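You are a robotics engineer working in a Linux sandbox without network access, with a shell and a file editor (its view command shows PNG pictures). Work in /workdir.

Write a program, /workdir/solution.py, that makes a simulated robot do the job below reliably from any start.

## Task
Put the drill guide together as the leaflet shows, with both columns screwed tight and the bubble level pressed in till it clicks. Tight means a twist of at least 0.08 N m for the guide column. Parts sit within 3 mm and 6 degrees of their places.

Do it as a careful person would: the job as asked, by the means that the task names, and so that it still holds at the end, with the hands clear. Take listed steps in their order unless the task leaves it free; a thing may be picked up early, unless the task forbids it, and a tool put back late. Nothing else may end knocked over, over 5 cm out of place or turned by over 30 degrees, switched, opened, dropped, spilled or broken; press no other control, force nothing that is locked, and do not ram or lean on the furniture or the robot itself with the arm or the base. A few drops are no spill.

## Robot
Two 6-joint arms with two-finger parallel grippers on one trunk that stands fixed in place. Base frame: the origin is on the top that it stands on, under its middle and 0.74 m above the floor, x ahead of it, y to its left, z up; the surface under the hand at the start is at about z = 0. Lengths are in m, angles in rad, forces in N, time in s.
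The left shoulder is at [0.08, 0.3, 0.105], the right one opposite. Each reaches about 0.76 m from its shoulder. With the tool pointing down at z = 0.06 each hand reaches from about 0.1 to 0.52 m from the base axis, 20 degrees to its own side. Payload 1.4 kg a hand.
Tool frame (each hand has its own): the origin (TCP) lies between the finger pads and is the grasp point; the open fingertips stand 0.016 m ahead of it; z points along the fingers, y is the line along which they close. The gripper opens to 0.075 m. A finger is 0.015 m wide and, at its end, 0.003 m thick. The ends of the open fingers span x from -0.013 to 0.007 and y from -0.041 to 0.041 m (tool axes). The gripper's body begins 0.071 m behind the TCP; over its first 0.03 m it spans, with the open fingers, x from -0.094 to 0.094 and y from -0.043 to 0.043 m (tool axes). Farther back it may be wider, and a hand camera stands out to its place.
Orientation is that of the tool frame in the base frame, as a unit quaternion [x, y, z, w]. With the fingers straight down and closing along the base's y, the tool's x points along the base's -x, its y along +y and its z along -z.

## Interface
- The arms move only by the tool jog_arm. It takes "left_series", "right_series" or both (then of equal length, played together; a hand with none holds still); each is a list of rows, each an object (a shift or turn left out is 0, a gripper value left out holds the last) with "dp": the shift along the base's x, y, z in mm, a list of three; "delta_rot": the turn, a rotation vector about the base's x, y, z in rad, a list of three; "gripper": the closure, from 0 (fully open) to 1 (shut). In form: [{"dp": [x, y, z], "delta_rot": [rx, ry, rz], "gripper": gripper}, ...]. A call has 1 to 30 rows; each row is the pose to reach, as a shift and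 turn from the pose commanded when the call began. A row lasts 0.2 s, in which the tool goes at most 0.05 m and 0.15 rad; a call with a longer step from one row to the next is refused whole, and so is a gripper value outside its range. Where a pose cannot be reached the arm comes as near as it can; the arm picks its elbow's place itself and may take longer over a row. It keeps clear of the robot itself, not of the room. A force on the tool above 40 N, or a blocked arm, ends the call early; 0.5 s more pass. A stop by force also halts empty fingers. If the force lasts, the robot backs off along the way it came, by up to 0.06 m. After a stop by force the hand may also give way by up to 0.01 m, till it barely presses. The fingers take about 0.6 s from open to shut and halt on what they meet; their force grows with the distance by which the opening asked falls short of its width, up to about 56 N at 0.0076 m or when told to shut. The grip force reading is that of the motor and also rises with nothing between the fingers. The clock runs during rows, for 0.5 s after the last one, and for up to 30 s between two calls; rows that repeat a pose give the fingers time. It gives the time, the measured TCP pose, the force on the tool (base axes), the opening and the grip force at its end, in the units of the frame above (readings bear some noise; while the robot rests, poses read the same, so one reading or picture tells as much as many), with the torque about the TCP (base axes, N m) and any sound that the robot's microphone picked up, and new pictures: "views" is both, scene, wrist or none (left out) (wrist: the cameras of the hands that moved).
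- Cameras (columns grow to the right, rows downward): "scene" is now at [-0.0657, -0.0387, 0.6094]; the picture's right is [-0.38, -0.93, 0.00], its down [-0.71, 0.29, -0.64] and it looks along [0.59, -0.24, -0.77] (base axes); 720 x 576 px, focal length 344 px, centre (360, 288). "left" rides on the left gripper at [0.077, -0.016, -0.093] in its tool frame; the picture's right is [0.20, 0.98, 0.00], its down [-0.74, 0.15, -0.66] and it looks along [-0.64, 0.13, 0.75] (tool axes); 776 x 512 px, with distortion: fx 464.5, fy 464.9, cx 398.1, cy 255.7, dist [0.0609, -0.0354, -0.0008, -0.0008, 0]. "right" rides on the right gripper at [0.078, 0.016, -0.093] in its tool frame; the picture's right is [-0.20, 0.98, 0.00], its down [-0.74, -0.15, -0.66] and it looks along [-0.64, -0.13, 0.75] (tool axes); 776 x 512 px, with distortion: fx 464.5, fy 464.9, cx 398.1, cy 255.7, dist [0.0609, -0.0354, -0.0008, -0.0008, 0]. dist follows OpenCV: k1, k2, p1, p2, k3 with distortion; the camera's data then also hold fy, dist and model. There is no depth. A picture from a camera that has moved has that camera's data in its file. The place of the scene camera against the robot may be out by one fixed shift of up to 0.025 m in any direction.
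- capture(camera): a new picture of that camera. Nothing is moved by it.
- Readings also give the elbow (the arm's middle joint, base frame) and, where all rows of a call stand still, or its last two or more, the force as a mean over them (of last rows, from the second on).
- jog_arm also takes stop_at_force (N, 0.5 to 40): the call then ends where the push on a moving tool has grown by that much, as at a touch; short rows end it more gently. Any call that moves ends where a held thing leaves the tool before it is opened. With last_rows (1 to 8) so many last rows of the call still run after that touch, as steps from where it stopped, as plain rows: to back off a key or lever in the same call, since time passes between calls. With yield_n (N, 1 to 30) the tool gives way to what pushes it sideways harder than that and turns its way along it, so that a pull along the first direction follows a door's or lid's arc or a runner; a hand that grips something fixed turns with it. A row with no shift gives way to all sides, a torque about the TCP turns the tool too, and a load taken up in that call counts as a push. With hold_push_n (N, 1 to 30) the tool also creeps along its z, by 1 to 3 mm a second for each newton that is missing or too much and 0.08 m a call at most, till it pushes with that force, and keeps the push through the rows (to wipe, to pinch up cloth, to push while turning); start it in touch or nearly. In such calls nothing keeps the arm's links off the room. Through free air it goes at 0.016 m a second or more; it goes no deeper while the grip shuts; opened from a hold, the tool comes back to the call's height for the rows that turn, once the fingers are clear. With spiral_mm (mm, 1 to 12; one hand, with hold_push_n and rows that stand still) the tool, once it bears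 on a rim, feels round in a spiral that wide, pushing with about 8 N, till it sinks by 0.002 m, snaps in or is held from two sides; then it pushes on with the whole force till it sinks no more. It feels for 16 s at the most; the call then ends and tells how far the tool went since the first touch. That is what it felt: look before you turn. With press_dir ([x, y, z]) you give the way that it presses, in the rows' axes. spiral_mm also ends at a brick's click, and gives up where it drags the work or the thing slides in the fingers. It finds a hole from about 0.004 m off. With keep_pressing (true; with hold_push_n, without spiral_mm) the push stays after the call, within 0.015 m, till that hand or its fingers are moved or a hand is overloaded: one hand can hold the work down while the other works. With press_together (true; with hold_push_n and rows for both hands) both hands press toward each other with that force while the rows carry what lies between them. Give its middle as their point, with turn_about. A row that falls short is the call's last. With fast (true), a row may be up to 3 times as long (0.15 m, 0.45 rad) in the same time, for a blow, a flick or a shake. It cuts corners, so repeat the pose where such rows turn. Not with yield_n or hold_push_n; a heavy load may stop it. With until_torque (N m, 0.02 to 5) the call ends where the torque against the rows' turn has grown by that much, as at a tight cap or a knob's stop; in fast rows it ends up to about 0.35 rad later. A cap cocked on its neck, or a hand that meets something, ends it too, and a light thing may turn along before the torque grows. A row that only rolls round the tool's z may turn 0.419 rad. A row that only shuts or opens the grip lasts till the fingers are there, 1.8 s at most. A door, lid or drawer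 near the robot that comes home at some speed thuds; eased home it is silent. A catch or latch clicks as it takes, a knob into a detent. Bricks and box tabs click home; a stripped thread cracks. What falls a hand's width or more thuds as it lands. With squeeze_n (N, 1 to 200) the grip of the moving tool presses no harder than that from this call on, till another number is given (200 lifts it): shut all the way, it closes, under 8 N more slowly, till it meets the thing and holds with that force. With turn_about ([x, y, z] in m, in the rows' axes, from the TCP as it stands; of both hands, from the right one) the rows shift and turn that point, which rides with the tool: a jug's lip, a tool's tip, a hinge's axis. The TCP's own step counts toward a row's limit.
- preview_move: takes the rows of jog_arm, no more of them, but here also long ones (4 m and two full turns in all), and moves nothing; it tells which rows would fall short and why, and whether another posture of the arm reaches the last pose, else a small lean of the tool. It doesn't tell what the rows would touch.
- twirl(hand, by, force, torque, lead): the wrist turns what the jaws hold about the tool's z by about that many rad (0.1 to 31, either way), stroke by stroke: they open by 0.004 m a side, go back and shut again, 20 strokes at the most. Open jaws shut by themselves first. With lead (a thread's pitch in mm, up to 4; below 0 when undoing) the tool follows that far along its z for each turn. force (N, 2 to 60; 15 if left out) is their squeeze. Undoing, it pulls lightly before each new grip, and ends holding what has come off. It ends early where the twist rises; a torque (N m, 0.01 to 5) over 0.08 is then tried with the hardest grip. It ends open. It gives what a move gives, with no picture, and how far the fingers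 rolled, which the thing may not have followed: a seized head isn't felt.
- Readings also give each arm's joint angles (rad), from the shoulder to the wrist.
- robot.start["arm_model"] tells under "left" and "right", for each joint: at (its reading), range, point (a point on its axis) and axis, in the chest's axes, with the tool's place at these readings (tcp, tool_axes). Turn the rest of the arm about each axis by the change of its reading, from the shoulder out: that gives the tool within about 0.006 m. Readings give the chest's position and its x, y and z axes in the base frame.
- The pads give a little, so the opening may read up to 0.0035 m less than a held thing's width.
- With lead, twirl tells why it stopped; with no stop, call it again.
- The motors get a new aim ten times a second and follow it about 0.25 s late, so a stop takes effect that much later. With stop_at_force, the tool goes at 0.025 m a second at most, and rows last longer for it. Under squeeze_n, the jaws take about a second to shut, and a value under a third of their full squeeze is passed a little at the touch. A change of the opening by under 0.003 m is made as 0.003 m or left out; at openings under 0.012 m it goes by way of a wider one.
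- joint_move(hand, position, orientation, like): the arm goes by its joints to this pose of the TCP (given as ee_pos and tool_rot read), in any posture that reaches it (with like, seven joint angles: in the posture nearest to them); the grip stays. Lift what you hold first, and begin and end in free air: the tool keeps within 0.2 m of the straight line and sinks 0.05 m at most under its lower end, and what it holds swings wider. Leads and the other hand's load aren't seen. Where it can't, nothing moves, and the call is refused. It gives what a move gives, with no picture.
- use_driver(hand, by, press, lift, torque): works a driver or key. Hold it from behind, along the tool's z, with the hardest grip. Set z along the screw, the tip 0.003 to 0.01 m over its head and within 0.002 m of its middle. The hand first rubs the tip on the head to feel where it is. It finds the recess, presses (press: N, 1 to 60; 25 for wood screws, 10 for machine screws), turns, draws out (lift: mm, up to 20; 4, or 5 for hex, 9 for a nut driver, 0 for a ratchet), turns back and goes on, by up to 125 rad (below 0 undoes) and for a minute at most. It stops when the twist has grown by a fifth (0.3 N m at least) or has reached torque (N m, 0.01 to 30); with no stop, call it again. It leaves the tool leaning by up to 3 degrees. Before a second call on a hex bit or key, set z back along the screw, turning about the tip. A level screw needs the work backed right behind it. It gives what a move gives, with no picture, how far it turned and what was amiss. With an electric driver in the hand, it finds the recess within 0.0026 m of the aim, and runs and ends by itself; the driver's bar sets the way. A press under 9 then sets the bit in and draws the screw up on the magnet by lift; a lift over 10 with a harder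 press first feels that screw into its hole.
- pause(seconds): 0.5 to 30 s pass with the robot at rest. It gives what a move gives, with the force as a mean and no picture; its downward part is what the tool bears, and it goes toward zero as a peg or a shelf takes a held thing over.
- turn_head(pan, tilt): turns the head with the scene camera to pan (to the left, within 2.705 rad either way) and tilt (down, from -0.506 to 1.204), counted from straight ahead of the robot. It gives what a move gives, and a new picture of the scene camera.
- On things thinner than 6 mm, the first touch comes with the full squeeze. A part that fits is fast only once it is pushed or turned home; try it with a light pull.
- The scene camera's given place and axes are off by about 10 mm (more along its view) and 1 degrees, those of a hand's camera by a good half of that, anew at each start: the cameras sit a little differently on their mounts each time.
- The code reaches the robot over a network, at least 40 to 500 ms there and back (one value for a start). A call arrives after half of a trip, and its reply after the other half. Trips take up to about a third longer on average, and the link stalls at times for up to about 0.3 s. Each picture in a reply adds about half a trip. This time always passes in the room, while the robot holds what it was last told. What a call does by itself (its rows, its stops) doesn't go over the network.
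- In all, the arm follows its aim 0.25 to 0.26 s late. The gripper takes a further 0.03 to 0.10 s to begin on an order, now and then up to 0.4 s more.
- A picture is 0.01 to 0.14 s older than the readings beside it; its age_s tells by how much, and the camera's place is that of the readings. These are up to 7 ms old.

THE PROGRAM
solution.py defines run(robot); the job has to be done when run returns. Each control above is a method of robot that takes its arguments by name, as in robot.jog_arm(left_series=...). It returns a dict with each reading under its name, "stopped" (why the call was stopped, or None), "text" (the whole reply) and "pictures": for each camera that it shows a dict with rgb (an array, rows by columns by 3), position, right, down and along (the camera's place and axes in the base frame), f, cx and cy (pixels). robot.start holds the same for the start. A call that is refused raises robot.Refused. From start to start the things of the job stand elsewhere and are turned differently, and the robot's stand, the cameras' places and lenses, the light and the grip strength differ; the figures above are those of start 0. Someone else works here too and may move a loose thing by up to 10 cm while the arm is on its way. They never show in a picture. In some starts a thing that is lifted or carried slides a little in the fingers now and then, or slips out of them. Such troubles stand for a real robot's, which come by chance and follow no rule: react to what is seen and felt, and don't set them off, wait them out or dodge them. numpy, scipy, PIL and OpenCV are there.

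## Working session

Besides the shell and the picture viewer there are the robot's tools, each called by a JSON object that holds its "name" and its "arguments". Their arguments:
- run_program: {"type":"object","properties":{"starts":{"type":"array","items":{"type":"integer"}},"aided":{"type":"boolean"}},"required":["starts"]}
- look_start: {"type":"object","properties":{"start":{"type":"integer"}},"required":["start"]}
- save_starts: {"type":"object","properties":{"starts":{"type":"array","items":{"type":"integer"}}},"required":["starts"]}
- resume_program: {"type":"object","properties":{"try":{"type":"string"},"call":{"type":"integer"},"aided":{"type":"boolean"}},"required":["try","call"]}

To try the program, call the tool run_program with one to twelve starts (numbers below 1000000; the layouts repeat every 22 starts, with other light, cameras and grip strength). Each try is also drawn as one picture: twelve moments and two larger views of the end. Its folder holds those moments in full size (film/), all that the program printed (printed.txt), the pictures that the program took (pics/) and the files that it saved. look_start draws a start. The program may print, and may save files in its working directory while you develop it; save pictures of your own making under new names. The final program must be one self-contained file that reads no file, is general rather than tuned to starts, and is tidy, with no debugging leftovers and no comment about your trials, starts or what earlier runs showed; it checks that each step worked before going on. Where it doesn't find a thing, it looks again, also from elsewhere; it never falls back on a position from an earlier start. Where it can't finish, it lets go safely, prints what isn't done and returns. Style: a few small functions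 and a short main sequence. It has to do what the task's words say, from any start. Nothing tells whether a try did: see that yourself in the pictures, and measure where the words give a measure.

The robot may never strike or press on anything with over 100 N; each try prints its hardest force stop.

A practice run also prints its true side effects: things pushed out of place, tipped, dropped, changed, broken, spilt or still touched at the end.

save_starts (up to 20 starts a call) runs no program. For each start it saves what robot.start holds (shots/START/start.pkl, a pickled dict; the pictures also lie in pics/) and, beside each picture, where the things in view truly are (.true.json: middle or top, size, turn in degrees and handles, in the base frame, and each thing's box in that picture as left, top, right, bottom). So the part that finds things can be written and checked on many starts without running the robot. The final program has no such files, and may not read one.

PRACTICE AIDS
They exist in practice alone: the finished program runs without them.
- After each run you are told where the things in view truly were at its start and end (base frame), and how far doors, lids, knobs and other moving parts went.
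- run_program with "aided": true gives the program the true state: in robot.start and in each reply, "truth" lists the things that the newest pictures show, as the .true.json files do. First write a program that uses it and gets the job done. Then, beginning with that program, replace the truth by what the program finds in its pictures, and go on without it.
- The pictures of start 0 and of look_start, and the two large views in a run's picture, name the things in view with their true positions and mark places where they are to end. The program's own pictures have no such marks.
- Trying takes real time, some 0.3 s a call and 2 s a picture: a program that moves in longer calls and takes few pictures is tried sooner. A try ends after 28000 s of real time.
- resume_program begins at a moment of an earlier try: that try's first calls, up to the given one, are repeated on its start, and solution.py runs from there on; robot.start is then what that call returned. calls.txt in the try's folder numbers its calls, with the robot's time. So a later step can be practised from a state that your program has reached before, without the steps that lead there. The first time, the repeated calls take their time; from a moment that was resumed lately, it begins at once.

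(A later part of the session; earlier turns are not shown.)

```bash
cd /workdir && grep -E "^==|grasp az|route|>>|held|yaw" runs/013_start17/trace.txt | cut -c1-170 | tail -22; grep -E "out of reach" runs/013_start17/trace.txt | cut -c130-600; grep -A14 "\[537\]" runs/013_start17/trace.txt | cut -c1-150; grep -E "^      [a-z]+ \[" runs/013_start17/trace.txt | grep -v "^      column" | cut -c1-150
```

```text
   grasp az -1 lean 32 cpu 0.0
   route [array([ 372., -202.,   94.]), array([ 400., -205.,   48.])] cpu 2.3
     held [  80.5 -107.3   13. ] r[-0.8  1.5  0.2] d [-0.1 -0.  -0.2] r[-0.1  0.3  0.1] carriage [ 481. -211.   37.] y0.0 t2
== insert carriage Seat(at=(0, 0), mouth=180, rest=100)
      yaw 0.85 0.0
   route [array([ 367., -132.,  245.]), array([ 361., -100.,  232.])] cpu 2.8
     held [  0.6  -1.1 198.4] r[-0.5 -0.2  0.6] d [-0.4  0.1 -0.1] r[0.  0.4 0.2] carriage [ 402. -106.  223.] y0.0 t0
     held [  0.6  -0.9 181.6] r[-0.4  0.3 -0. ] d [-0.4  0.1 -0.1] r[0.  0.4 0.1] carriage [ 401. -105.  206.] y-1.0 t1
     held [  0.9  -0.5 182.9] r[-0.2  0.3  0.1] d [-0.4  0.1 -0.1] r[0.  0.4 0.2] carriage [ 402. -105.  207.] y-1.0 t0
     held [  0.2   0.2 182.8] r[ 0.2  0.1 -0. ] d [-0.4  0.1 -0.1] r[0.1 0.4 0.1] carriage [ 401. -104.  206.] y-1.0 t0
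     held [  1.1   0.  177.3] r[ 0.  -0.4 -0.1] d [-0.2  0.  -0.2] r[-0.1  0.3  0. ] carriage [ 401. -104.  201.] y-1.0 t0
     held [  0.6   0.3 169.3] r[-0.3 -0.4  0.3] d [-0.2  0.  -0.1] r[-0.1  0.2  0. ] carriage [ 401. -104.  193.] y-1.0 t0
     held [ -0.2   0.6 149.6] r[-0.1  0.1  0.4] d [-0.4  0.1 -0.1] r[0.  0.4 0.1] carriage [ 401. -104.  173.] y-1.0 t0
     held [ -0.3  -0.3 129.6] r[-0.1  0.2 -0.7] d [-0.4 -0.  -0. ] r[0.  0.3 0. ] carriage [ 401. -104.  153.] y-1.0 t0
     held [  0.5  -0.2 108.9] r[ 0.5 -0.2 -0.7] d [-0.4  0.1 -0. ] r[ 0.3  0.3 -0.2] carriage [ 401. -104.  133.] y-1.0 t1
     held [  0.1  -0.1 100.1] r[ 1.  -0.2 -0.3] d [-0.4  0.3 -0. ] r[ 0.7  0.3 -0. ] carriage [ 401. -105.  124.] y-1.0 t1
== release carriage base
== pick spindle Seat(at=(0, 0), mouth=124, rest=33)
      yaw 0.79 80.0
      yaw 0.83 80.0
      yaw 0.9 80.0
   grasp az 60 lean 55 cpu 0.9
8 gf0.1 >> right hand out of reach, approached as far as the arm can: row 9 (row 9: the arm would meet the robot's body; short by 0.003 m and 0.0 rad)
0.1 >> right hand out of reach, approached as far as the arm can: row 1 (row 1: the arm would meet the robot's body; short by 0.008 m and 0.0 rad)
  [537] t1070 n10 dp[-217.6   -6.2  -34.8] dr[-4.3  0.4  5.1]  -> [ 199.5 -179.6   69.8] F[ 1.8 -1.3  2.3] M[0.03 0.05 0.06] w40.8 gf0.1 >> right hand
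  pic190 pick tcp[ 198.7 -176.7   66.7] off[-0.8  2.9 -3.1] sk[ 0.7  1.4 -1.3] boar222/0.71 base160/0.53 bush55/0.47 pin43/0.33 pin10/0.80 leve32/0.47
  [539] t1072 n4 dp[ 5.9 24.3 -3.4] dr[-0.2  0.8 -0. ]  -> [ 199.3 -179.5   69.6] F[-0.7 -1.   1.5] M[ 0.02 -0.01  0.02] w40.8 gf0.1 >> right hand out
  pic191 pick tcp[ 198.8 -176.8   66.6] off[-0.5  2.7 -3. ] sk[ 0.6  1.4 -1.3] boar221/0.73 base160/0.53 bush55/0.45 pin43/0.30 pin10/1.00 leve32/0.47
  [541] t1075 n5 dp[13.6 45.2 -5.1] dr[-0.2  0.8 -0.1]  -> [ 211.8 -135.    63.4] F[-1.2 -0.8  0.5] M[0.01 0.01 0.01] w40.8 gf0.1
  pic192 pick tcp[ 211.2 -134.    58.3] off[-0.6  1.  -5.1] sk[-0.1  1.7 -1.1] boar90/0.86 base103/0.56 bush53/0.21 pin25/0.36 pin30/0.33 leve17/0.47 
  [543] t1078 n4 dp[0 0 0] dr[0. 0. 0.] g1.00 squeeze_n=20 -> [ 212.7 -134.9   64.1] F[-0.5  0.5  0.4] M[ 0.01  0.01 -0.02] w22.8 gf16.2
  pic193 pick tcp[ 211.9 -133.7   59.1] off[-0.8  1.2 -5. ] sk[-0.2  1.7 -1.1] boar90/0.87 base114/0.58 bush53/0.25 pin24/0.21 pin52/0.25 leve18/0.56 
      spring [-188.5  -26.4    0.2] r[ 1.1 -0.7 -0.6] n spring [ 213. -133.   47.] y0.0 t0 | n spring [ 450. -105.   77.] y4.0 t0
  [545] t1080 n4 dp[ 0.  0. 25.] dr[0. 0. 0.]  -> [ 211.7 -135.    87.7] F[ 0.3 -0.4 -2.1] M[ 0.04 -0.01  0.02] w22.8 gf16.6
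  pic194 pick tcp[ 211.1 -134.4   82.8] off[-0.6  0.6 -4.9] sk[-0.2  1.7 -1.1] boar52/1.00 base128/0.54 bush52/0.37 pin25/0.36 pin50/0.22 leve17/0.29 
     held [-188.9  -29.6   23.9] r[ 1.  -0.1  0.3] d [-0.1 -0.   0. ] r[0.1 0.4 0. ] n spring [ 213. -134.   71.] y0.0 t0 | n spring [ 450. -105.   77
== insert spring Seat(at=(-48, 0), mouth=180, rest=37)
      yaw 0.99 0.0
   route [array([ 344., -152.,  255.]), array([ 352., -105.,  257.])] cpu 3.2
      bushing [-214.7  -91.7    0.4] r[ 0.6  0.3 -0.2]  bushing [ 186. -197.   26.] y0.0 t1
      bushing [ 0.2 -0.4 15.8] r[-0.2 -0.8 19.9]  bushing [ 400. -105.   41.] y21.0 t0
      bushing [ 0.  -1.  16.2] r[-0.3 -0.5 19.9]  bushing [ 400. -105.   41.] y21.0 t0
      pin [-117.2  -91.2    0. ] r[0.1 0.6 0.1] ence pin [ 237. -197.   33.] y0.0 t0 | ence pin [ 283. -197.   33.] y0.0 t1 |  spindle [600. -66.  79.
      pin [24.8 37.9 14.9] r[ 0.5 -0.2 11.9] ence pin [ 237. -197.   33.] y0.0 t0 | ence pin [424. -69.  49.] y12.0 t0 |  spindle [600. -66.  79.] y0.
      pin [24.7 38.  14.8] r[ 0.6 -0.3 11.9] ence pin [ 237. -197.   33.] y0.0 t0 | ence pin [424. -69.  49.] y12.0 t0 |  spindle [600. -66.  79.] y0.
      pin [-163.7  -91.     0.2] r[-0.9  0.6 -0.1] ence pin [ 237. -197.   33.] y0.0 t0 | ence pin [424. -69.  49.] y12.0 t0 |  spindle [600. -66.  79
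      pin [-23.8  36.6  15.4] r[-0.6  0.4 10.1] ence pin [376. -69.  49.] y10.0 t0 | ence pin [424. -69.  49.] y12.0 t0 |  spindle [600. -66.  79.] y0
      pin [-23.8  36.9  15.2] r[-0.7  0.5 10.1] ence pin [376. -69.  49.] y10.0 t0 | ence pin [424. -69.  49.] y12.0 t0 |  spindle [600. -66.  79.] y0
      level [141.3 -98.3   0.1] r[-0.2  0.4 -0.1] le level [ 541. -203.   20.] y0.0 t0
      level [  5.3 -34.   26.4] r[-0.1 -1.6  0.6] le level [ 400. -139.   45.] y1.0 t0
      level [  5.2 -34.   25.1] r[-0.1 -1.6  0.6] le level [ 400. -139.   45.] y1.0 t0
      level [  5.1 -34.1  24.2] r[-0.1 -1.6  0.6] le level [ 400. -139.   44.] y1.0 t0
      carriage [180.5 -41.9  -0.2] r[-0.1  0.   0. ] carriage [ 580. -147.   24.] y0.0 t0
      carriage [  87.5 -105.6    0.1] r[-0.9 -0.4 -0.4] carriage [ 487. -210.   24.] y0.0 t0
      carriage [  87.3 -105.4   -0.2] r[-0.5  0.1 -0.3] carriage [ 487. -210.   24.] y0.0 t0
      spring [-123.6  -29.1    0.3] r[ 0.  -0.   0.5] n spring [ 213. -133.   47.] y0.0 t0 | n spring [ 278. -133.   47.] y0.0 t0
      spring [56.5  2.1 41.5] r[ 1.3 -2.4 -0.5] n spring [ 213. -133.   47.] y0.0 t0 | n spring [ 450. -105.   77.] y4.0 t0
      spring [57.   1.8 43.1] r[ 1.6 -1.7 -0.4] n spring [ 213. -133.   47.] y0.0 t0 | n spring [ 450. -105.   77.] y4.0 t0
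      spring [-188.5  -26.4    0.2] r[ 1.1 -0.7 -0.6] n spring [ 213. -133.   47.] y0.0 t0 | n spring [ 450. -105.   77.] y4.0 t0
      spring [-48.2   0.7  48.1] r[ 1.2 -0.9  0.3] n spring [ 353. -104.   77.] y1.0 t0 | n spring [ 450. -105.   77.] y4.0 t0
      spring [-48.2   1.2  47.6] r[ 1.  -0.6  0.3] n spring [ 353. -104.   77.] y1.0 t0 | n spring [ 450. -105.   77.] y4.0 t0
      carriage [  88.7 -105.4   -0.3] r[-0.4 -0.3  0.2] carriage [ 488. -209.   24.] y0.0 t0
      carriage [-0.4  0.1 99.8] r[-0.   0.  -0.2] carriage [ 401. -104.  124.] y-1.0 t0
      carriage [-0.4  0.1 99.8] r[ 0.  -0.1 -0.1] carriage [ 401. -104.  124.] y-1.0 t0
```

```bash
cd /workdir && grep -nE "^== |pic" runs/013_start17/trace.txt | awk '/==/{printf "\n%s %s:",$2,$3} /pic[0-9]/{printf " %s",substr($2,4)}' | cut -c1-110
```

```text
 3 4 5
pick bushing: 6 7 8 9 10
insert bushing: 11 12 13 14 15 16 17 18 19
release bushing: 20 21
pick pin: 22 23 24 25 26
insert pin: 27 28 29 30
release pin: 31 32
pick pin: 33 34 35 36 37
insert pin: 38 39 40 41 42 43 44
release pin: 45 46
pick level: 47 48 49 50 51
insert level: 52 53 54
release level: 55 56
press_level level: 57 58 59
pick carriage: 60 61 62 63 64
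insert carriage: 65 66 67
release carriage: 68 69
pick column: 70 71 72 73 74
insert column: 75 76 77 78 79 80 81 82
screw column: 83 84 85 86 87 88 89 90 91 92 93 94 95 96 97 98 99 100 101 102 103 104 105 106 107 108 109 110 1
pick column: 121 122 123 124 125
insert column: 126 127 128 129 130 131 132
screw column: 133 134 135 136 137 138 139 140 141 142 143 144 145 146 147 148 149 150 151 152 153 154 155 156 
pick spring: 171 172 173 174 175
insert spring: 176 177 178 179 180 181 182 183 184 185 186 187
release spring: 188 189
pick spring: 190 191 192 193 194
insert spring: 195 196 197 198 199 200 201 202 203 204 205 206 207 208 209
release spring: 210 211
pick carriage: 212 213 214 215 216
insert carriage: 217 218 219 220 221 222 223 224 225 226
release carriage: 227 228
pick spindle:
```

```bash
cd /workdir && wc -l src/*.py dev/*.py && cat b.sh && cat src/a_geom.py src/b_shapes.py src/c_kit.py
```

```text
   81 src/a_geom.py
  168 src/b_shapes.py
   50 src/c_kit.py
  161 src/d_vision.py
  125 src/e_arm.py
  119 src/f_cell.py
  197 src/g_steps.py
   14 dev/armerr.py
   12 dev/crop.py
   43 dev/dbg.py
   27 dev/dims.py
   11 dev/e1.py
   15 dev/e2.py
   14 dev/e3.py
   23 dev/env.py
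   23 dev/fing.py
   58 dev/fing2.py
   76 dev/fit.py
   99 dev/geo.py
   30 dev/kin.py
   45 dev/lib0.py
   15 dev/mont.py
   13 dev/r1.py
   15 dev/r2.py
    6 dev/r3.py
   20 dev/r4.py
   18 dev/t1.py
   10 dev/vl.py
   22 dev/x1.py
   18 dev/x2.py
 1528 total
#!/bin/bash
# dev build: b.sh dev/xN.py
cd /workdir && cat src/[a-y]_*.py dev/dbg.py dev/x1.py "$@" > solution.py && python -m py_compile solution.py
"""Puts the drill guide together with the right arm, guided by its hand camera.

Each picture is matched with a model of the kit, edge by edge. That gives the true pose of the
hand, of the parts and of the part in the fingers, so every move is aimed by what is seen.
"""
from collections import namedtuple

import cv2
import numpy as np
from scipy.sparse.csgraph import dijkstra
from scipy.spatial.transform import Rotation

MM = 0.001
DEG = np.pi / 180
UP = np.array([0.0, 0.0, 1.0])


class Trouble(Exception):
    """A step cannot be finished."""


# ---------------------------------------------------------------- poses

def rotation(vector):
    return cv2.Rodrigues(np.asarray(vector, float))[0]


def rotvec(matrix):
    return Rotation.from_matrix(matrix).as_rotvec()


def pose(place=(0, 0, 0), turn=np.eye(3)):
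    result = np.eye(4)
    result[:3, :3], result[:3, 3] = turn, place
    return result


def upright(x, y, z, yaw=0.0):
    return pose((x, y, z), rotation(yaw * UP))


def inverse(frame):
    return pose(-frame[:3, :3].T @ frame[:3, 3], frame[:3, :3].T)


def carry(frame, points):
    return np.asarray(points) @ frame[:3, :3].T + frame[:3, 3]


def unit(vectors):
    return vectors / (np.linalg.norm(vectors, axis=-1, keepdims=True) + 1e-12)


def heading(frame):
    return np.arctan2(frame[1, 0], frame[0, 0])


def between(start, end, share):
    """The pose at a share of the straight way from start to end."""
    turn = rotation(share * rotvec(end[:3, :3] @ start[:3, :3].T))
    return pose(start[:3, 3] + share * (end[:3, 3] - start[:3, 3]), turn @ start[:3, :3])


def apart(start, end):
    """The distance and the angle between two poses."""
    cosine = (np.trace(end[:3, :3] @ start[:3, :3].T) - 1) / 2
    return np.linalg.norm(end[:3, 3] - start[:3, 3]), np.arccos(np.clip(cosine, -1, 1))


def line(start, end, stride):
    """Poses along the straight way, the end included."""
    distance, angle = apart(start, end)
    count = int(max(distance / stride, angle / min(0.12, 6 * stride))) + 1
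    return [between(start, end, k / count) for k in range(1, count + 1)]


def aim(azimuth, lean):
    """Tool axes: fingers down, leaned towards the azimuth, closing level and across it."""
    return rotation(azimuth * UP) @ rotation((0, -lean, 0)) @ np.diag([-1.0, 1.0, -1.0])


# ---------------------------------------------------------------- shapes

# How the colour changes from inside a part to outside it; zero allows any change.
DARK, PALE, ANY = (0.58, 0.58, 0.58), (-0.58, -0.58, -0.58), (0.0, 0.0, 0.0)
TEAL, ORANGE, YELLOW = (0.85, -0.35, -0.35), (-0.6, 0.55, 0.55), (-0.4, -0.3, 0.9)


def edge_rows(points, along, outward, tint, comb=0.0):
    """Edge samples, one per row: point, tangent, outward direction, tint, coil pitch."""
    columns = [np.broadcast_to(c, points.shape) for c in (points, along, outward, tint)]
    return np.hstack(columns + [np.full((len(points), 1), comb)])


class Block:
    """An upright prism with rounded corners, given in mm; a rod if it is all corner."""

    def __init__(self, radius, low, high, tint, at=(0, 0), half=None, bevel=0.0, comb=0.0, gap=3.0):
        self.radius, self.low, self.high = radius * MM, low * MM, high * MM
        self.tint, self.bevel, self.comb, self.gap = tint, bevel * MM, comb * MM, gap * MM
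        self.at = np.array(at) * MM
        self.core = np.array(half or (radius, radius)) * MM - self.radius
        self.rim, self.out = self.trace()
        angles = np.arange(24) * np.pi / 12
        walls = np.c_[np.cos(angles), np.sin(angles)]
        self.faces = np.r_[np.c_[walls, np.zeros(24)], [UP, -UP]]
        self.extent = np.r_[walls @ self.at + np.abs(walls) @ self.core + self.radius, self.high, -self.low]

    def trace(self):
        """Points round the prism and their outward normals."""
        count = 4 * max(4, int(np.ceil(np.pi / 2 * self.radius / self.gap))) if self.radius else 0
        angles = (np.arange(count) + 0.5) * 2 * np.pi / max(count, 1)
        out = [np.c_[np.cos(angles), np.sin(angles)]]
        rim = [np.sign(out[0]) * self.core + self.radius * out[0]]
        for normal in np.r_[np.eye(2), -np.eye(2)]:
            span = np.abs(normal[::-1]) * self.core
            count = int(2 * span.max() / self.gap)
            steps = (np.arange(count)[:, None] + 0.5) * 2 / max(count, 1) - 1
            rim.append(normal * (self.core + self.radius) + steps * span)
            out.append(np.tile(normal, (count, 1)))
        return [np.pad(np.vstack(rows), ((0, 0), (0, 1))) for rows in ([r + self.at for r in rim], out)]

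    def edges(self, eye):
        """The outline seen from the eye, and the creases of an unbevelled block."""
        rows = [self.sides(eye)]
        along = np.cross(UP, self.out)
        for height, sign in ((self.high, 1), (self.low, -1)):
            points = self.rim + height * UP
            front = ((eye - points) * self.out).sum(1)
            above = sign * (eye[2] - height)
            flat = (np.abs(front) > abs(above))[:, None]
            points = points - self.bevel * np.where(flat, self.out, sign * UP)
            outward = unit(self.out + sign * UP)
            rows.append(edge_rows(points, along, outward, self.tint)[(front > 0) != (above > 0)])
            if above > 0 and not self.bevel:
                rows.append(edge_rows(points, along, outward, ANY)[front > 0])
        return np.vstack(rows)

    def sides(self, eye):
        count = max(2, int((self.high - self.low) / self.gap))
        heights = np.linspace(self.low + self.bevel + MM, self.high - self.bevel - MM, count)
        rows = []
        for sign in (1, -1):
            centre = self.at
            for _ in range(3):
                sight = eye[:2] - centre
                graze = np.arccos(min(0.99, self.radius / np.linalg.norm(sight)))
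                angle = np.arctan2(sight[1], sight[0]) + sign * graze
                normal = np.array([np.cos(angle), np.sin(angle), 0.0])
                centre = self.at + np.sign(normal[:2]) * self.core
            foot = np.r_[centre, 0] + self.radius * normal
            rows.append(edge_rows(foot + heights[:, None] * UP, UP, normal, self.tint, self.comb))
        return np.vstack(rows)

    def hides(self, eye, points, margin):
        """Whether the block, grown by the margin, lies between the eye and each point."""
        room = self.extent + margin - self.faces @ eye
        rate = (points - eye) @ self.faces.T
        cross = room / np.where(np.abs(rate) < 1e-9, 1e-9, rate)
        enter = np.where(rate < -1e-9, cross, 0).max(1)
        return enter < np.where(rate < -1e-9, 1, cross).min(1)

    def distance(self, points):
        level = np.linalg.norm(np.maximum(np.abs(points[:, :2] - self.at) - self.core, 0), axis=1) - self.radius
        upward = np.maximum(points[:, 2] - self.high, self.low - points[:, 2])
        return np.where((level > 0) & (upward > 0), np.hypot(level, upward), np.maximum(level, upward))


class Hole(Block):
    """The bevelled mouth of a bore in a top face."""

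    def __init__(self, radius, height, at=(0, 0), bevel=1.0):
        super().__init__(radius, height - bevel, height, DARK, at, bevel=bevel, gap=2.0)

    def edges(self, eye):
        above = eye[2] - self.high
        front = ((eye - self.rim) * self.out).sum(1)
        points = self.rim + np.where((front > above)[:, None], self.high * UP + self.bevel * self.out, self.low * UP)
        steep = above > 0.2 * np.linalg.norm(eye[:2] - self.at)
        return edge_rows(points, np.cross(UP, self.out), self.out, DARK)[:len(points) * steep]


class Body:
    """Something rigid, with its pose in its parent's frame."""

    def __init__(self, name, parent=None, local=np.eye(4), blocks=(), holes=()):
        self.name, self.parent, self.local = name, parent, local.copy()
        self.blocks, self.holes = blocks, holes

    @property
    def world(self):
        return self.parent.world @ self.local if self.parent else self.local

    def chain(self):
        return [self] + (self.parent.chain() if self.parent else [])

    def attach(self, parent, world=None):
        world = self.world if world is None else world
        self.parent, self.local = parent, inverse(parent.world) @ world if parent else world

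    def edges(self, eye):
        """Edge samples in the body's frame that its own blocks leave in view."""
        rows = np.vstack([block.edges(eye) for block in self.blocks])
        for block in self.blocks:
            rows = rows[~block.hides(eye, rows[:, :3], -0.5 * MM - block.bevel / 2)]
        return np.vstack([rows] + [hole.edges(eye) for hole in self.holes])

    def distance(self, points):
        points = carry(inverse(self.world), points)
        return np.min([block.distance(points) for block in self.blocks], axis=0)

    def skin(self):
        """Points all over the body's walls, in its own frame."""
        return np.vstack([block.rim[::int(7 * MM / block.gap)] + height * UP for block in self.blocks
                          for height in np.linspace(block.low, block.high, 2 + int(100 * (block.high - block.low)))])


class Fingers(Body):
    """Both fingers, in the tool's frame."""

    # outer root, outer knee, outer tip, near and far corner of the pad's tip, far and near corner of its root
    CORNERS = MM * np.array([[6.1, 23.9, -51.5], [6.1, 7.5, -12.4], [5.9, 2.7, 15.6], [4.9, 0.1, 15.5],
                             [-7.6, -0.4, 13.1], [-57.6, 2.7, -43.1], [4.7, 2.7, -50.9]])
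    ROOT = MM * np.array([[10, 0, -62], [10, 28, -62], [-70, 0, -62], [-50, 28, -62], [10, 28, -48]])
    width = 0.075

    def placed(self, points, side):
        return (points + (0, self.width / 2, 0)) * (1, side, 1)

    def hulls(self):
        parts = self.CORNERS[1:5], np.r_[self.CORNERS[[0, 1, 3, 4, 5, 6]], self.ROOT]
        return [self.placed(part, side) for part in parts for side in (1, -1)]

    def edges(self, eye):
        rows = []
        for side in (1, -1):
            corners = self.placed(self.CORNERS, side)
            lines = [(0, 1, 14), (1, 2, 6), (2, 3, 2)]
            if side * eye[1] < self.width / 2 - 4 * MM:
                lines += [(3, 4, 4), (4, 5, 16)]
            for first, last, count in lines:
                start, along = corners[first], corners[last] - corners[first]
                outward = unit(np.cross(along, start - eye))
                outward *= np.sign(outward @ (start - corners.mean(0)))
                points = start + np.linspace(0.12, 0.88, count)[:, None] * along
                rows.append(edge_rows(points, unit(along), outward, DARK))
        return np.vstack(rows)


# ---------------------------------------------------------------- the kit (mm)

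BOARD_TOP, PLATE_TOP, STUD_TOP, LEAFLET_FOOT = 12, 30, 42, 140
STUDS, PIN_HOLES, RECESS = ((48, 0), (-48, 0)), ((24, 36), (-24, 36)), (0, -34)

SHAPES = {
    "board": ([Block(0, 0, BOARD_TOP, PALE, half=(250, 110), gap=6),
               Block(4, BOARD_TOP, 21, DARK, (-215, -62), (17, 17)),
               Block(4, BOARD_TOP, 26, DARK, (-140, -61), (38, 13))], []),
    "base": ([Block(10, 12, PLATE_TOP, TEAL, half=(75, 50))]
             + [Block(4, PLATE_TOP, STUD_TOP, ANY, at, bevel=1.5) for at in STUDS],
             [Hole(9.4, PLATE_TOP), Hole(9.5, PLATE_TOP, RECESS)] + [Hole(6.4, PLATE_TOP, at) for at in PIN_HOLES]),
    "bushing": ([Block(9, 0, 15, YELLOW, bevel=1.0, gap=2), Block(12.5, 15, 27, YELLOW, bevel=0.3, gap=2)],
                [Hole(4.3, 27, bevel=1.7)]),
    "pin": ([Block(6, 0, 42, DARK, bevel=1.0, gap=1.5)], []),
    "level": ([Block(8.9, 0, 14.6, YELLOW, bevel=0.8, gap=1.5)], []),
    "column": ([Block(8, 0, 150, ANY, bevel=1.2, gap=2)], []),
    "spring": ([Block(11.5, 0, 70, DARK, bevel=0.8, comb=5.5, gap=2)], []),
    "carriage": ([Block(12.5, 0, 24, ORANGE, half=(66, 19))], [Hole(8.3, 24, at) for at in STUDS + ((0, 0),)]),
    "stand": ([Block(26, 0, 62, ANY)], []),
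    "spindle": ([Block(4, 0, 62, DARK, bevel=2.0, gap=2), Block(8, 62, 91, ANY, bevel=0.8, gap=2),
                 Block(14, 91, 99, DARK, bevel=0.8, gap=2), Block(8.7, 99, 126.5, DARK, bevel=0.8, gap=2)], []),
}

# Where the parts are packed on the board: only the places to look at first.
PACKING = {"base": [(0, 30, 12)], "bushing": [(-215, -62, 12)], "pin": [(-117, -62, 12), (-163, -62, 12)],
           "level": [(140, -68, 12)], "column": [(-150, 65, 12), (-225, 65, 12)],
           "spring": [(-123, 2, 12), (-188, 2, 12)], "carriage": [(180, -12, 12)],
           "stand": [(200, 68, 12)], "spindle": [(200, 68, 16)]}


class Kit:
    """The board and all the parts."""

    def __init__(self):
        self.board = Body("board", None, np.eye(4), *SHAPES["board"])
        self.parts = {name: [Body(name, self.board, pose(np.array(at) * MM), *SHAPES[name]) for at in places]
                      for name, places in PACKING.items()}
        self.base = self.parts["base"][0]
        self.bodies = [self.board] + [part for parts in self.parts.values() for part in parts]

    def clearance(self, tools, spheres, ignore=()):
        """For each tool pose, the gap from the spheres to the table, the leaflet's side and the bodies."""
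        tools = np.array(tools)
        points = (spheres[:, :3] @ tools[:, :3, :3].transpose(0, 2, 1) + tools[:, None, :3, 3]).reshape(-1, 3)
        _, y, z = carry(inverse(self.board.world), points).T
        gaps = [z, LEAFLET_FOOT * MM + 0.36 * z - y] + [b.distance(points) for b in self.bodies if b not in ignore]
        return (np.min(gaps, axis=0).reshape(len(tools), -1) - spheres[:, 3]).min(1)
```

```bash
cd /workdir && cat src/d_vision.py src/e_arm.py
```

```text
# ---------------------------------------------------------------- seeing

def sample(image, pixels):
    pixels = pixels.astype(np.float32)
    return cv2.remap(image, pixels[..., 0], pixels[..., 1], cv2.INTER_LINEAR, borderMode=cv2.BORDER_REPLICATE)


def doubt(tilt, yaw, across, height):
    """How far a pose may be off: about its x, y and z in degrees, then along them in mm."""
    return np.array([tilt * DEG, tilt * DEG, yaw * DEG, across * MM, across * MM, height * MM]) + 1e-7


class View:
    """An undistorted picture of the hand camera, and the fitting of bodies to it."""

    def __init__(self, picture, camera, fingers):
        self.camera, self.fingers = camera, fingers
        self.focal = np.array([picture["f"], picture.get("fy", picture["f"])])
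        self.centre = np.array([picture["cx"], picture["cy"]])
        lens = np.array([[self.focal[0], 0, self.centre[0]], [0, self.focal[1], self.centre[1]], [0, 0, 1]])
        bend = np.array(picture.get("dist", np.zeros(5)))
        rgb = cv2.undistort(picture["rgb"], lens, bend)
        self.rgb = cv2.GaussianBlur(rgb.astype(np.float32), (0, 0), 0.7)
        self.frame = (cv2.undistort(np.full(rgb.shape[:2], 255, np.uint8), lens, bend) == 255).astype(np.uint8)
        self.frame = cv2.erode(self.frame, np.ones((9, 9)), borderValue=0)
        self.frame[-50:] = 0
        self.clear = self.frame * (1 - self.finger_mask())
        self.support = {}

    def project(self, points):
        return np.clip(points[..., :2] / np.maximum(points[..., 2:], MM) * self.focal + self.centre, -5000, 5000)

    def finger_mask(self):
        mask = np.zeros_like(self.frame)
        for hull in self.fingers.hulls():
            pixels = self.project(carry(inverse(self.camera.local), hull))
            cv2.fillConvexPoly(mask, cv2.convexHull(np.int32(np.round(pixels))), 1)
        return cv2.dilate(mask, np.ones((7, 7)))

    def outline(self, body, others):
        """The body's edge samples that are in sight."""
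        eye = self.camera.world[:3, 3]
        rows = body.edges(carry(inverse(body.world), eye))
        if not len(rows):
            return rows
        points = carry(inverse(self.camera.world) @ body.world, rows[:, :3])
        free = self.frame if body is self.fingers else self.clear
        rows = rows[(points[:, 2] > 0.02) & (sample(free, self.project(points)[None])[0] > 0)]
        for other in others:
            if other is not body and len(rows):
                into = inverse(other.world)
                points = carry(into @ body.world, rows[:, :3])
                margin = -0.7 * MM if other.name in ("board", "base") else 0.7 * MM
                rows = rows[~np.any([b.hides(carry(into, eye), points, margin) for b in other.blocks], axis=0)]
        return rows

    def pixels(self, body, rows):
        """Where edge samples lie in the picture, their outward normals, and pixels per metre along them."""
        to_camera = inverse(self.camera.world) @ body.world
        pixels, ahead, outside = (self.project(carry(to_camera, rows[:, :3] + 1e-4 * step))
                                  for step in (0, rows[:, 3:6], rows[:, 6:9]))
        normals = unit((ahead - pixels)[:, ::-1] * (1, -1))
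        normals *= np.where(((outside - pixels) * normals).sum(1) < 0, -1, 1)[:, None]
        return pixels, normals, np.linalg.norm(ahead - pixels, axis=1) * 1e4

    def match(self, body, rows, reach):
        """The nearest fitting edge across each sample: its pixel, the normal and a weight."""
        pixels, normals, scale = self.pixels(body, rows)
        steps = np.arange(-reach - 2, reach + 2.1, 0.5)
        line = pixels[:, None] + normals[:, None] * steps[None, :, None]
        along = normals[:, None, ::-1] * (1, -1)
        if rows[:, 12].any():
            pitch = (rows[:, 12] * scale)[:, None, None]
            profile = np.min([sample(self.rgb, line + k * pitch * along) for k in np.linspace(-0.5, 0.5, 9)], axis=0)
        else:
            profile = np.mean([sample(self.rgb, line + k * along) for k in (-1.5, 0, 1.5)], axis=0)
        change, steps = profile[:, 2:] - profile[:, :-2], steps[1:-1]
        tinted = np.maximum(np.einsum("ijk,ik->ij", change, rows[:, 9:12]), 0)
        slope = np.where(rows[:, 9:12].any(1)[:, None], tinted, np.linalg.norm(change, axis=2))
        peaks = (slope[:, 1:-1] >= slope[:, :-2]) & (slope[:, 1:-1] > slope[:, 2:])
        best = (slope[:, 1:-1] * peaks * np.exp(-0.5 * (steps[1:-1] / reach) ** 2)).argmax(1) + 1
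        index = np.arange(len(rows))
        before, top, after = (slope[index, best + k] for k in (-1, 0, 1))
        offset = steps[best] + np.clip(0.25 * (before - after) / np.minimum(before - 2 * top + after, -1e-6), -1, 1)
        contrast = top * peaks[index, best - 1] / (profile[index, best + 1].mean(1) + 20)
        return pixels + normals * offset[:, None], normals, np.clip((contrast - 0.02) / 0.08, 0, 1)

    def misfit(self, body, rows, found, normals, movers):
        """Each sample's distance from its edge in pixels, and how it changes as the movers move."""
        points = carry(body.world, rows[:, :3])
        seen = carry(inverse(self.camera.world), points)
        error = ((self.project(seen) - found) * normals).sum(1)
        pull = normals * self.focal / seen[:, 2:]
        pull = np.c_[pull, -(pull * seen[:, :2]).sum(1) / seen[:, 2]] @ self.camera.world[:3, :3].T
        rates = np.zeros((len(rows), 6 * len(movers)))
        for k, mover in enumerate(movers):
            sign = (mover in body.chain()) - (mover in self.camera.chain())
            if sign:
                local = pull @ mover.world[:3, :3]
                rates[:, 6 * k:6 * k + 6] = sign * np.c_[np.cross(carry(inverse(mover.world), points), local), local]
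        return error, rates

    def fit(self, bodies, doubts, reaches, others=None):
        """Moves the doubted bodies so that the edges of the bodies lie on those of the picture."""
        others = bodies if others is None else others
        movers = list(doubts)
        start = [mover.local for mover in movers]
        prior = np.concatenate([doubts[mover] for mover in movers]) ** -2
        shift = np.zeros(len(prior))
        for reach in reaches:
            outlines = [(body, self.outline(body, others)) for body in bodies]
            matches = [(body, rows, *self.match(body, rows, reach)) for body, rows in outlines if len(rows)]
            spread = max(0.6, reach / 4)
            for _ in range(4):
                stiffness, push = np.diag(prior), prior * shift
                for body, rows, found, normals, weight in matches:
                    error, rates = self.misfit(body, rows, found, normals, movers)
                    weight = weight / (spread ** 2 + error ** 2) / (1 + (error / spread / 3) ** 2) / 3
                    stiffness = stiffness + rates.T @ (rates * weight[:, None])
                    push = push + rates.T @ (error * weight)
                shift = shift - np.linalg.solve(stiffness, push)
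                for mover, local, step in zip(movers, start, shift.reshape(-1, 6)):
                    mover.local = local @ pose(step[3:], rotation(step[:3]))
        self.support.update({body: (0, 0.0) for body in bodies})
        for body, rows, found, normals, weight in matches:
            hits = (np.abs(self.misfit(body, rows, found, normals, [])[0]) < 1.2) & (weight > 0.1)
            self.support[body] = len(rows), hits.mean()

    def shows(self, body, share=0.55):
        count, hits = self.support.get(body, (0, 0.0))
        return count >= 15 and hits >= share

    def scan(self, body, others, span, yaws=(0.0,), step=3 * MM):
        """The level pose near the body's own at which its outline best parts the colours, and that score."""
        tint = np.array(body.blocks[0].tint, np.float32)
        shade = cv2.GaussianBlur(np.log(self.rgb + 12) @ tint, (0, 0), 1.5)
        eye, to_camera = self.camera.world[:3, 3], inverse(self.camera.world)
        ticks = np.arange(-int(span / step), int(span / step) + 1) * step
        shifts = np.stack(np.meshgrid(ticks, ticks, [0.0]), -1).reshape(-1, 3)
        tiles = np.round(shifts / 0.04)
        best = -np.inf, body.world
        for yaw in yaws:
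            for tile in np.unique(tiles, axis=0):
                turned = body.world @ upright(0, 0, 0, yaw)
                near = shifts[(tiles == tile).all(1)]
                rows = body.edges(carry(inverse(turned), eye - near.mean(0)))
                rows = rows[(rows[:, 9:12].astype(np.float32) == tint).all(1)]
                rows = rows[::max(1, len(rows) // 60)]
                points, along = carry(turned, rows[:, :3]), rows[:, 3:6] @ turned[:3, :3].T
                across = unit(np.cross(along, points + near.mean(0) - eye))
                across *= np.sign((across * (rows[:, 6:9] @ turned[:3, :3].T)).sum(1))[:, None]
                inside, outside = (self.project(carry(to_camera, points + side * step * across + near[:, None]))
                                   for side in (-0.8, 0.8))
                seen = sample(self.clear, inside) * sample(self.clear, outside)
                gain = np.clip((sample(shade, outside) - sample(shade, inside)) / 0.35, -0.5, 1) * seen
                score = gain.sum(1) / (0.6 * seen.sum(1) + 0.4 * len(rows))
                if score.max() > best[0]:
                    best = score.max(), pose(near[score.argmax()]) @ turned
        return best


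# ---------------------------------------------------------------- the arm

JOINTS = [0, 1, 3, 4, 5, 6]
FULL_OPENING = 0.075


# Slices through a finger (mm): tool z, x of its far edge, thickness.
FINGER_SLICES = ((14, -7, 3), (10, -10, 3.5), (5, -15, 4.5), (0, -19, 5.5), (-6, -25, 6.5), (-12, -30, 7.5),
                 (-20, -37, 11), (-30, -46, 15), (-40, -58, 19), (-52, -94, 24))


def hand_spheres(opening):
    """Spheres that cover the hand, one per row: centre in the tool's frame, radius."""
    rows = [(x, side * (opening / MM + thick) / 2, z, thick / 2) for z, far, thick in FINGER_SLICES for side in (1, -1)
            for x in np.linspace(6 - thick / 2, far + thick / 2, int((6 - far) / max(thick / 2, 4)) + 1)]
    rails = [(x, y, -83, 12) for x in np.linspace(-82, 0, 8) for y in np.linspace(-33, 33, 7)]
    wrist = [(-44, 0, z, 33) for z in range(-110, -200, -20)] + [(-44, 0, -220, 50)]
    camera = [(x, 12, x / 6 - 118, 9) for x in range(-10, 70, 12)] + [(86, 16, -102, 24)]
    return np.array(rows + rails + wrist + camera) * MM


class Linkage:
    """The right arm's joints."""

    def __init__(self, start):
        model, chest = start["arm_model"]["right"], np.array(start["chest position"])
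        self.zero, self.limits = np.array(model["at"])[JOINTS], np.array(model["range"])[JOINTS]
        self.points, self.axes = np.array(model["point"])[JOINTS] + chest, unit(np.array(model["axis"])[JOINTS])
        self.tool = pose(model["tcp"] + chest, Rotation.from_matrix(np.array(model["tool_axes"]).T).as_matrix())

    def forward(self, angles):
        """The tool's pose, and a point on each joint's axis with that axis."""
        link, points, axes = np.eye(4), [], []
        for point, axis, angle in zip(self.points, self.axes, angles - self.zero):
            points.append(carry(link, point))
            axes.append(link[:3, :3] @ axis)
            turn = rotation(axis * angle)
            link = link @ pose(point - turn @ point, turn)
        return link @ self.tool, np.array(points), np.array(axes)

    def solve(self, goal, angles):
        """Joint angles for a tool pose and their least distance from a limit, below zero if out of reach."""
        for _ in range(40):
            tool, points, axes = self.forward(angles)
            error = np.r_[goal[:3, 3] - tool[:3, 3], rotvec(goal[:3, :3] @ tool[:3, :3].T)]
            if np.abs(error).max() < 1e-4:
                return angles, np.minimum(angles - self.limits[:, 0], self.limits[:, 1] - angles).min()
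            rates = np.r_[np.cross(axes, tool[:3, 3] - points).T, axes.T]
            step = np.linalg.solve(rates.T @ rates + 1e-5 * np.eye(6), rates.T @ error)
            angles = angles + step * min(1, 0.4 / np.abs(step).max())
        return angles, -1.0


class Arm:
    """Moves the right hand. `tool` is its true pose: the reading, corrected by the latest picture."""

    def __init__(self, robot):
        self.robot, self.linkage = robot, Linkage(robot.start)
        self.tool = Body("tool")
        self.fingers = Fingers("fingers", self.tool)
        self.offset, self.skew = np.zeros(3), np.eye(3)
        self.take(robot.start)
        picture = robot.start["pictures"]["right"]
        axes = Rotation.from_matrix(np.array([picture["right"], picture["down"], picture["along"]]).T)
        self.camera = Body("camera", self.tool, inverse(self.read) @ pose(picture["position"], axes.as_matrix()))

    def take(self, reply):
        self.reply = reply
        self.read = pose(reply["right_ee_pos"], Rotation.from_quat(reply["right_tool_rot"]).as_matrix())
        self.angles = np.array(reply["right_joint angles"])[JOINTS]
        self.force = np.array(reply["right_wrist_force"])
        self.fingers.width = reply["right_width"]
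        self.tool.local = pose(self.read[:3, 3] + self.offset, self.skew @ self.read[:3, :3])

    def learn(self):
        """Keeps the difference between the seen and the read pose for the moves to come."""
        self.offset = self.tool.local[:3, 3] - self.read[:3, 3]
        self.skew = self.tool.local[:3, :3] @ self.read[:3, :3].T

    def as_read(self, goal):
        return pose(goal[:3, 3] - self.offset, self.skew.T @ goal[:3, :3])

    def picture(self):
        return View(self.robot.capture(camera="right")["pictures"]["right"], self.camera, self.fingers)

    def jog(self, rows, **options):
        self.take(self.robot.jog_arm(right_series=rows, **options))
        return not self.reply["stopped"]

    def leeway(self, goals):
        """How near the joints come to a limit at these true poses, below zero if one is out of reach."""
        angles, least = self.angles, np.inf
        for goal in goals:
            angles, margin = self.linkage.solve(self.as_read(goal), angles)
            least = min(least, margin)
            if least < 0:
                break
        return least

    def move(self, *goals, stride=0.025, **options):
        """Takes the tool through true poses; tells whether nothing stopped it."""
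        poses = [self.tool.world]
        for goal in goals:
            poses += line(poses[-1], goal, stride)
        if self.leeway(poses[1:]) < 0:
            raise Trouble("a pose is out of reach")
        poses = [self.as_read(p) for p in poses]
        for first in range(0, len(poses) - 1, 29):
            start = poses[first]
            rows = [{"dp": list((p[:3, 3] - start[:3, 3]) / MM), "delta_rot": list(rotvec(p[:3, :3] @ start[:3, :3].T))}
                    for p in poses[first + 1:first + 30]]
            if not self.jog(rows + rows[-1:], **options):
                return False
        return True

    def shift(self, vector, **options):
        return self.move(pose(vector) @ self.tool.world, **options)

    def open(self, width):
        self.jog([{"gripper": float(np.clip(1 - width / FULL_OPENING, 0, 1))}] * 2)

    def grip(self, force):
        self.jog([{"gripper": 1.0}] * 4, squeeze_n=force)
```

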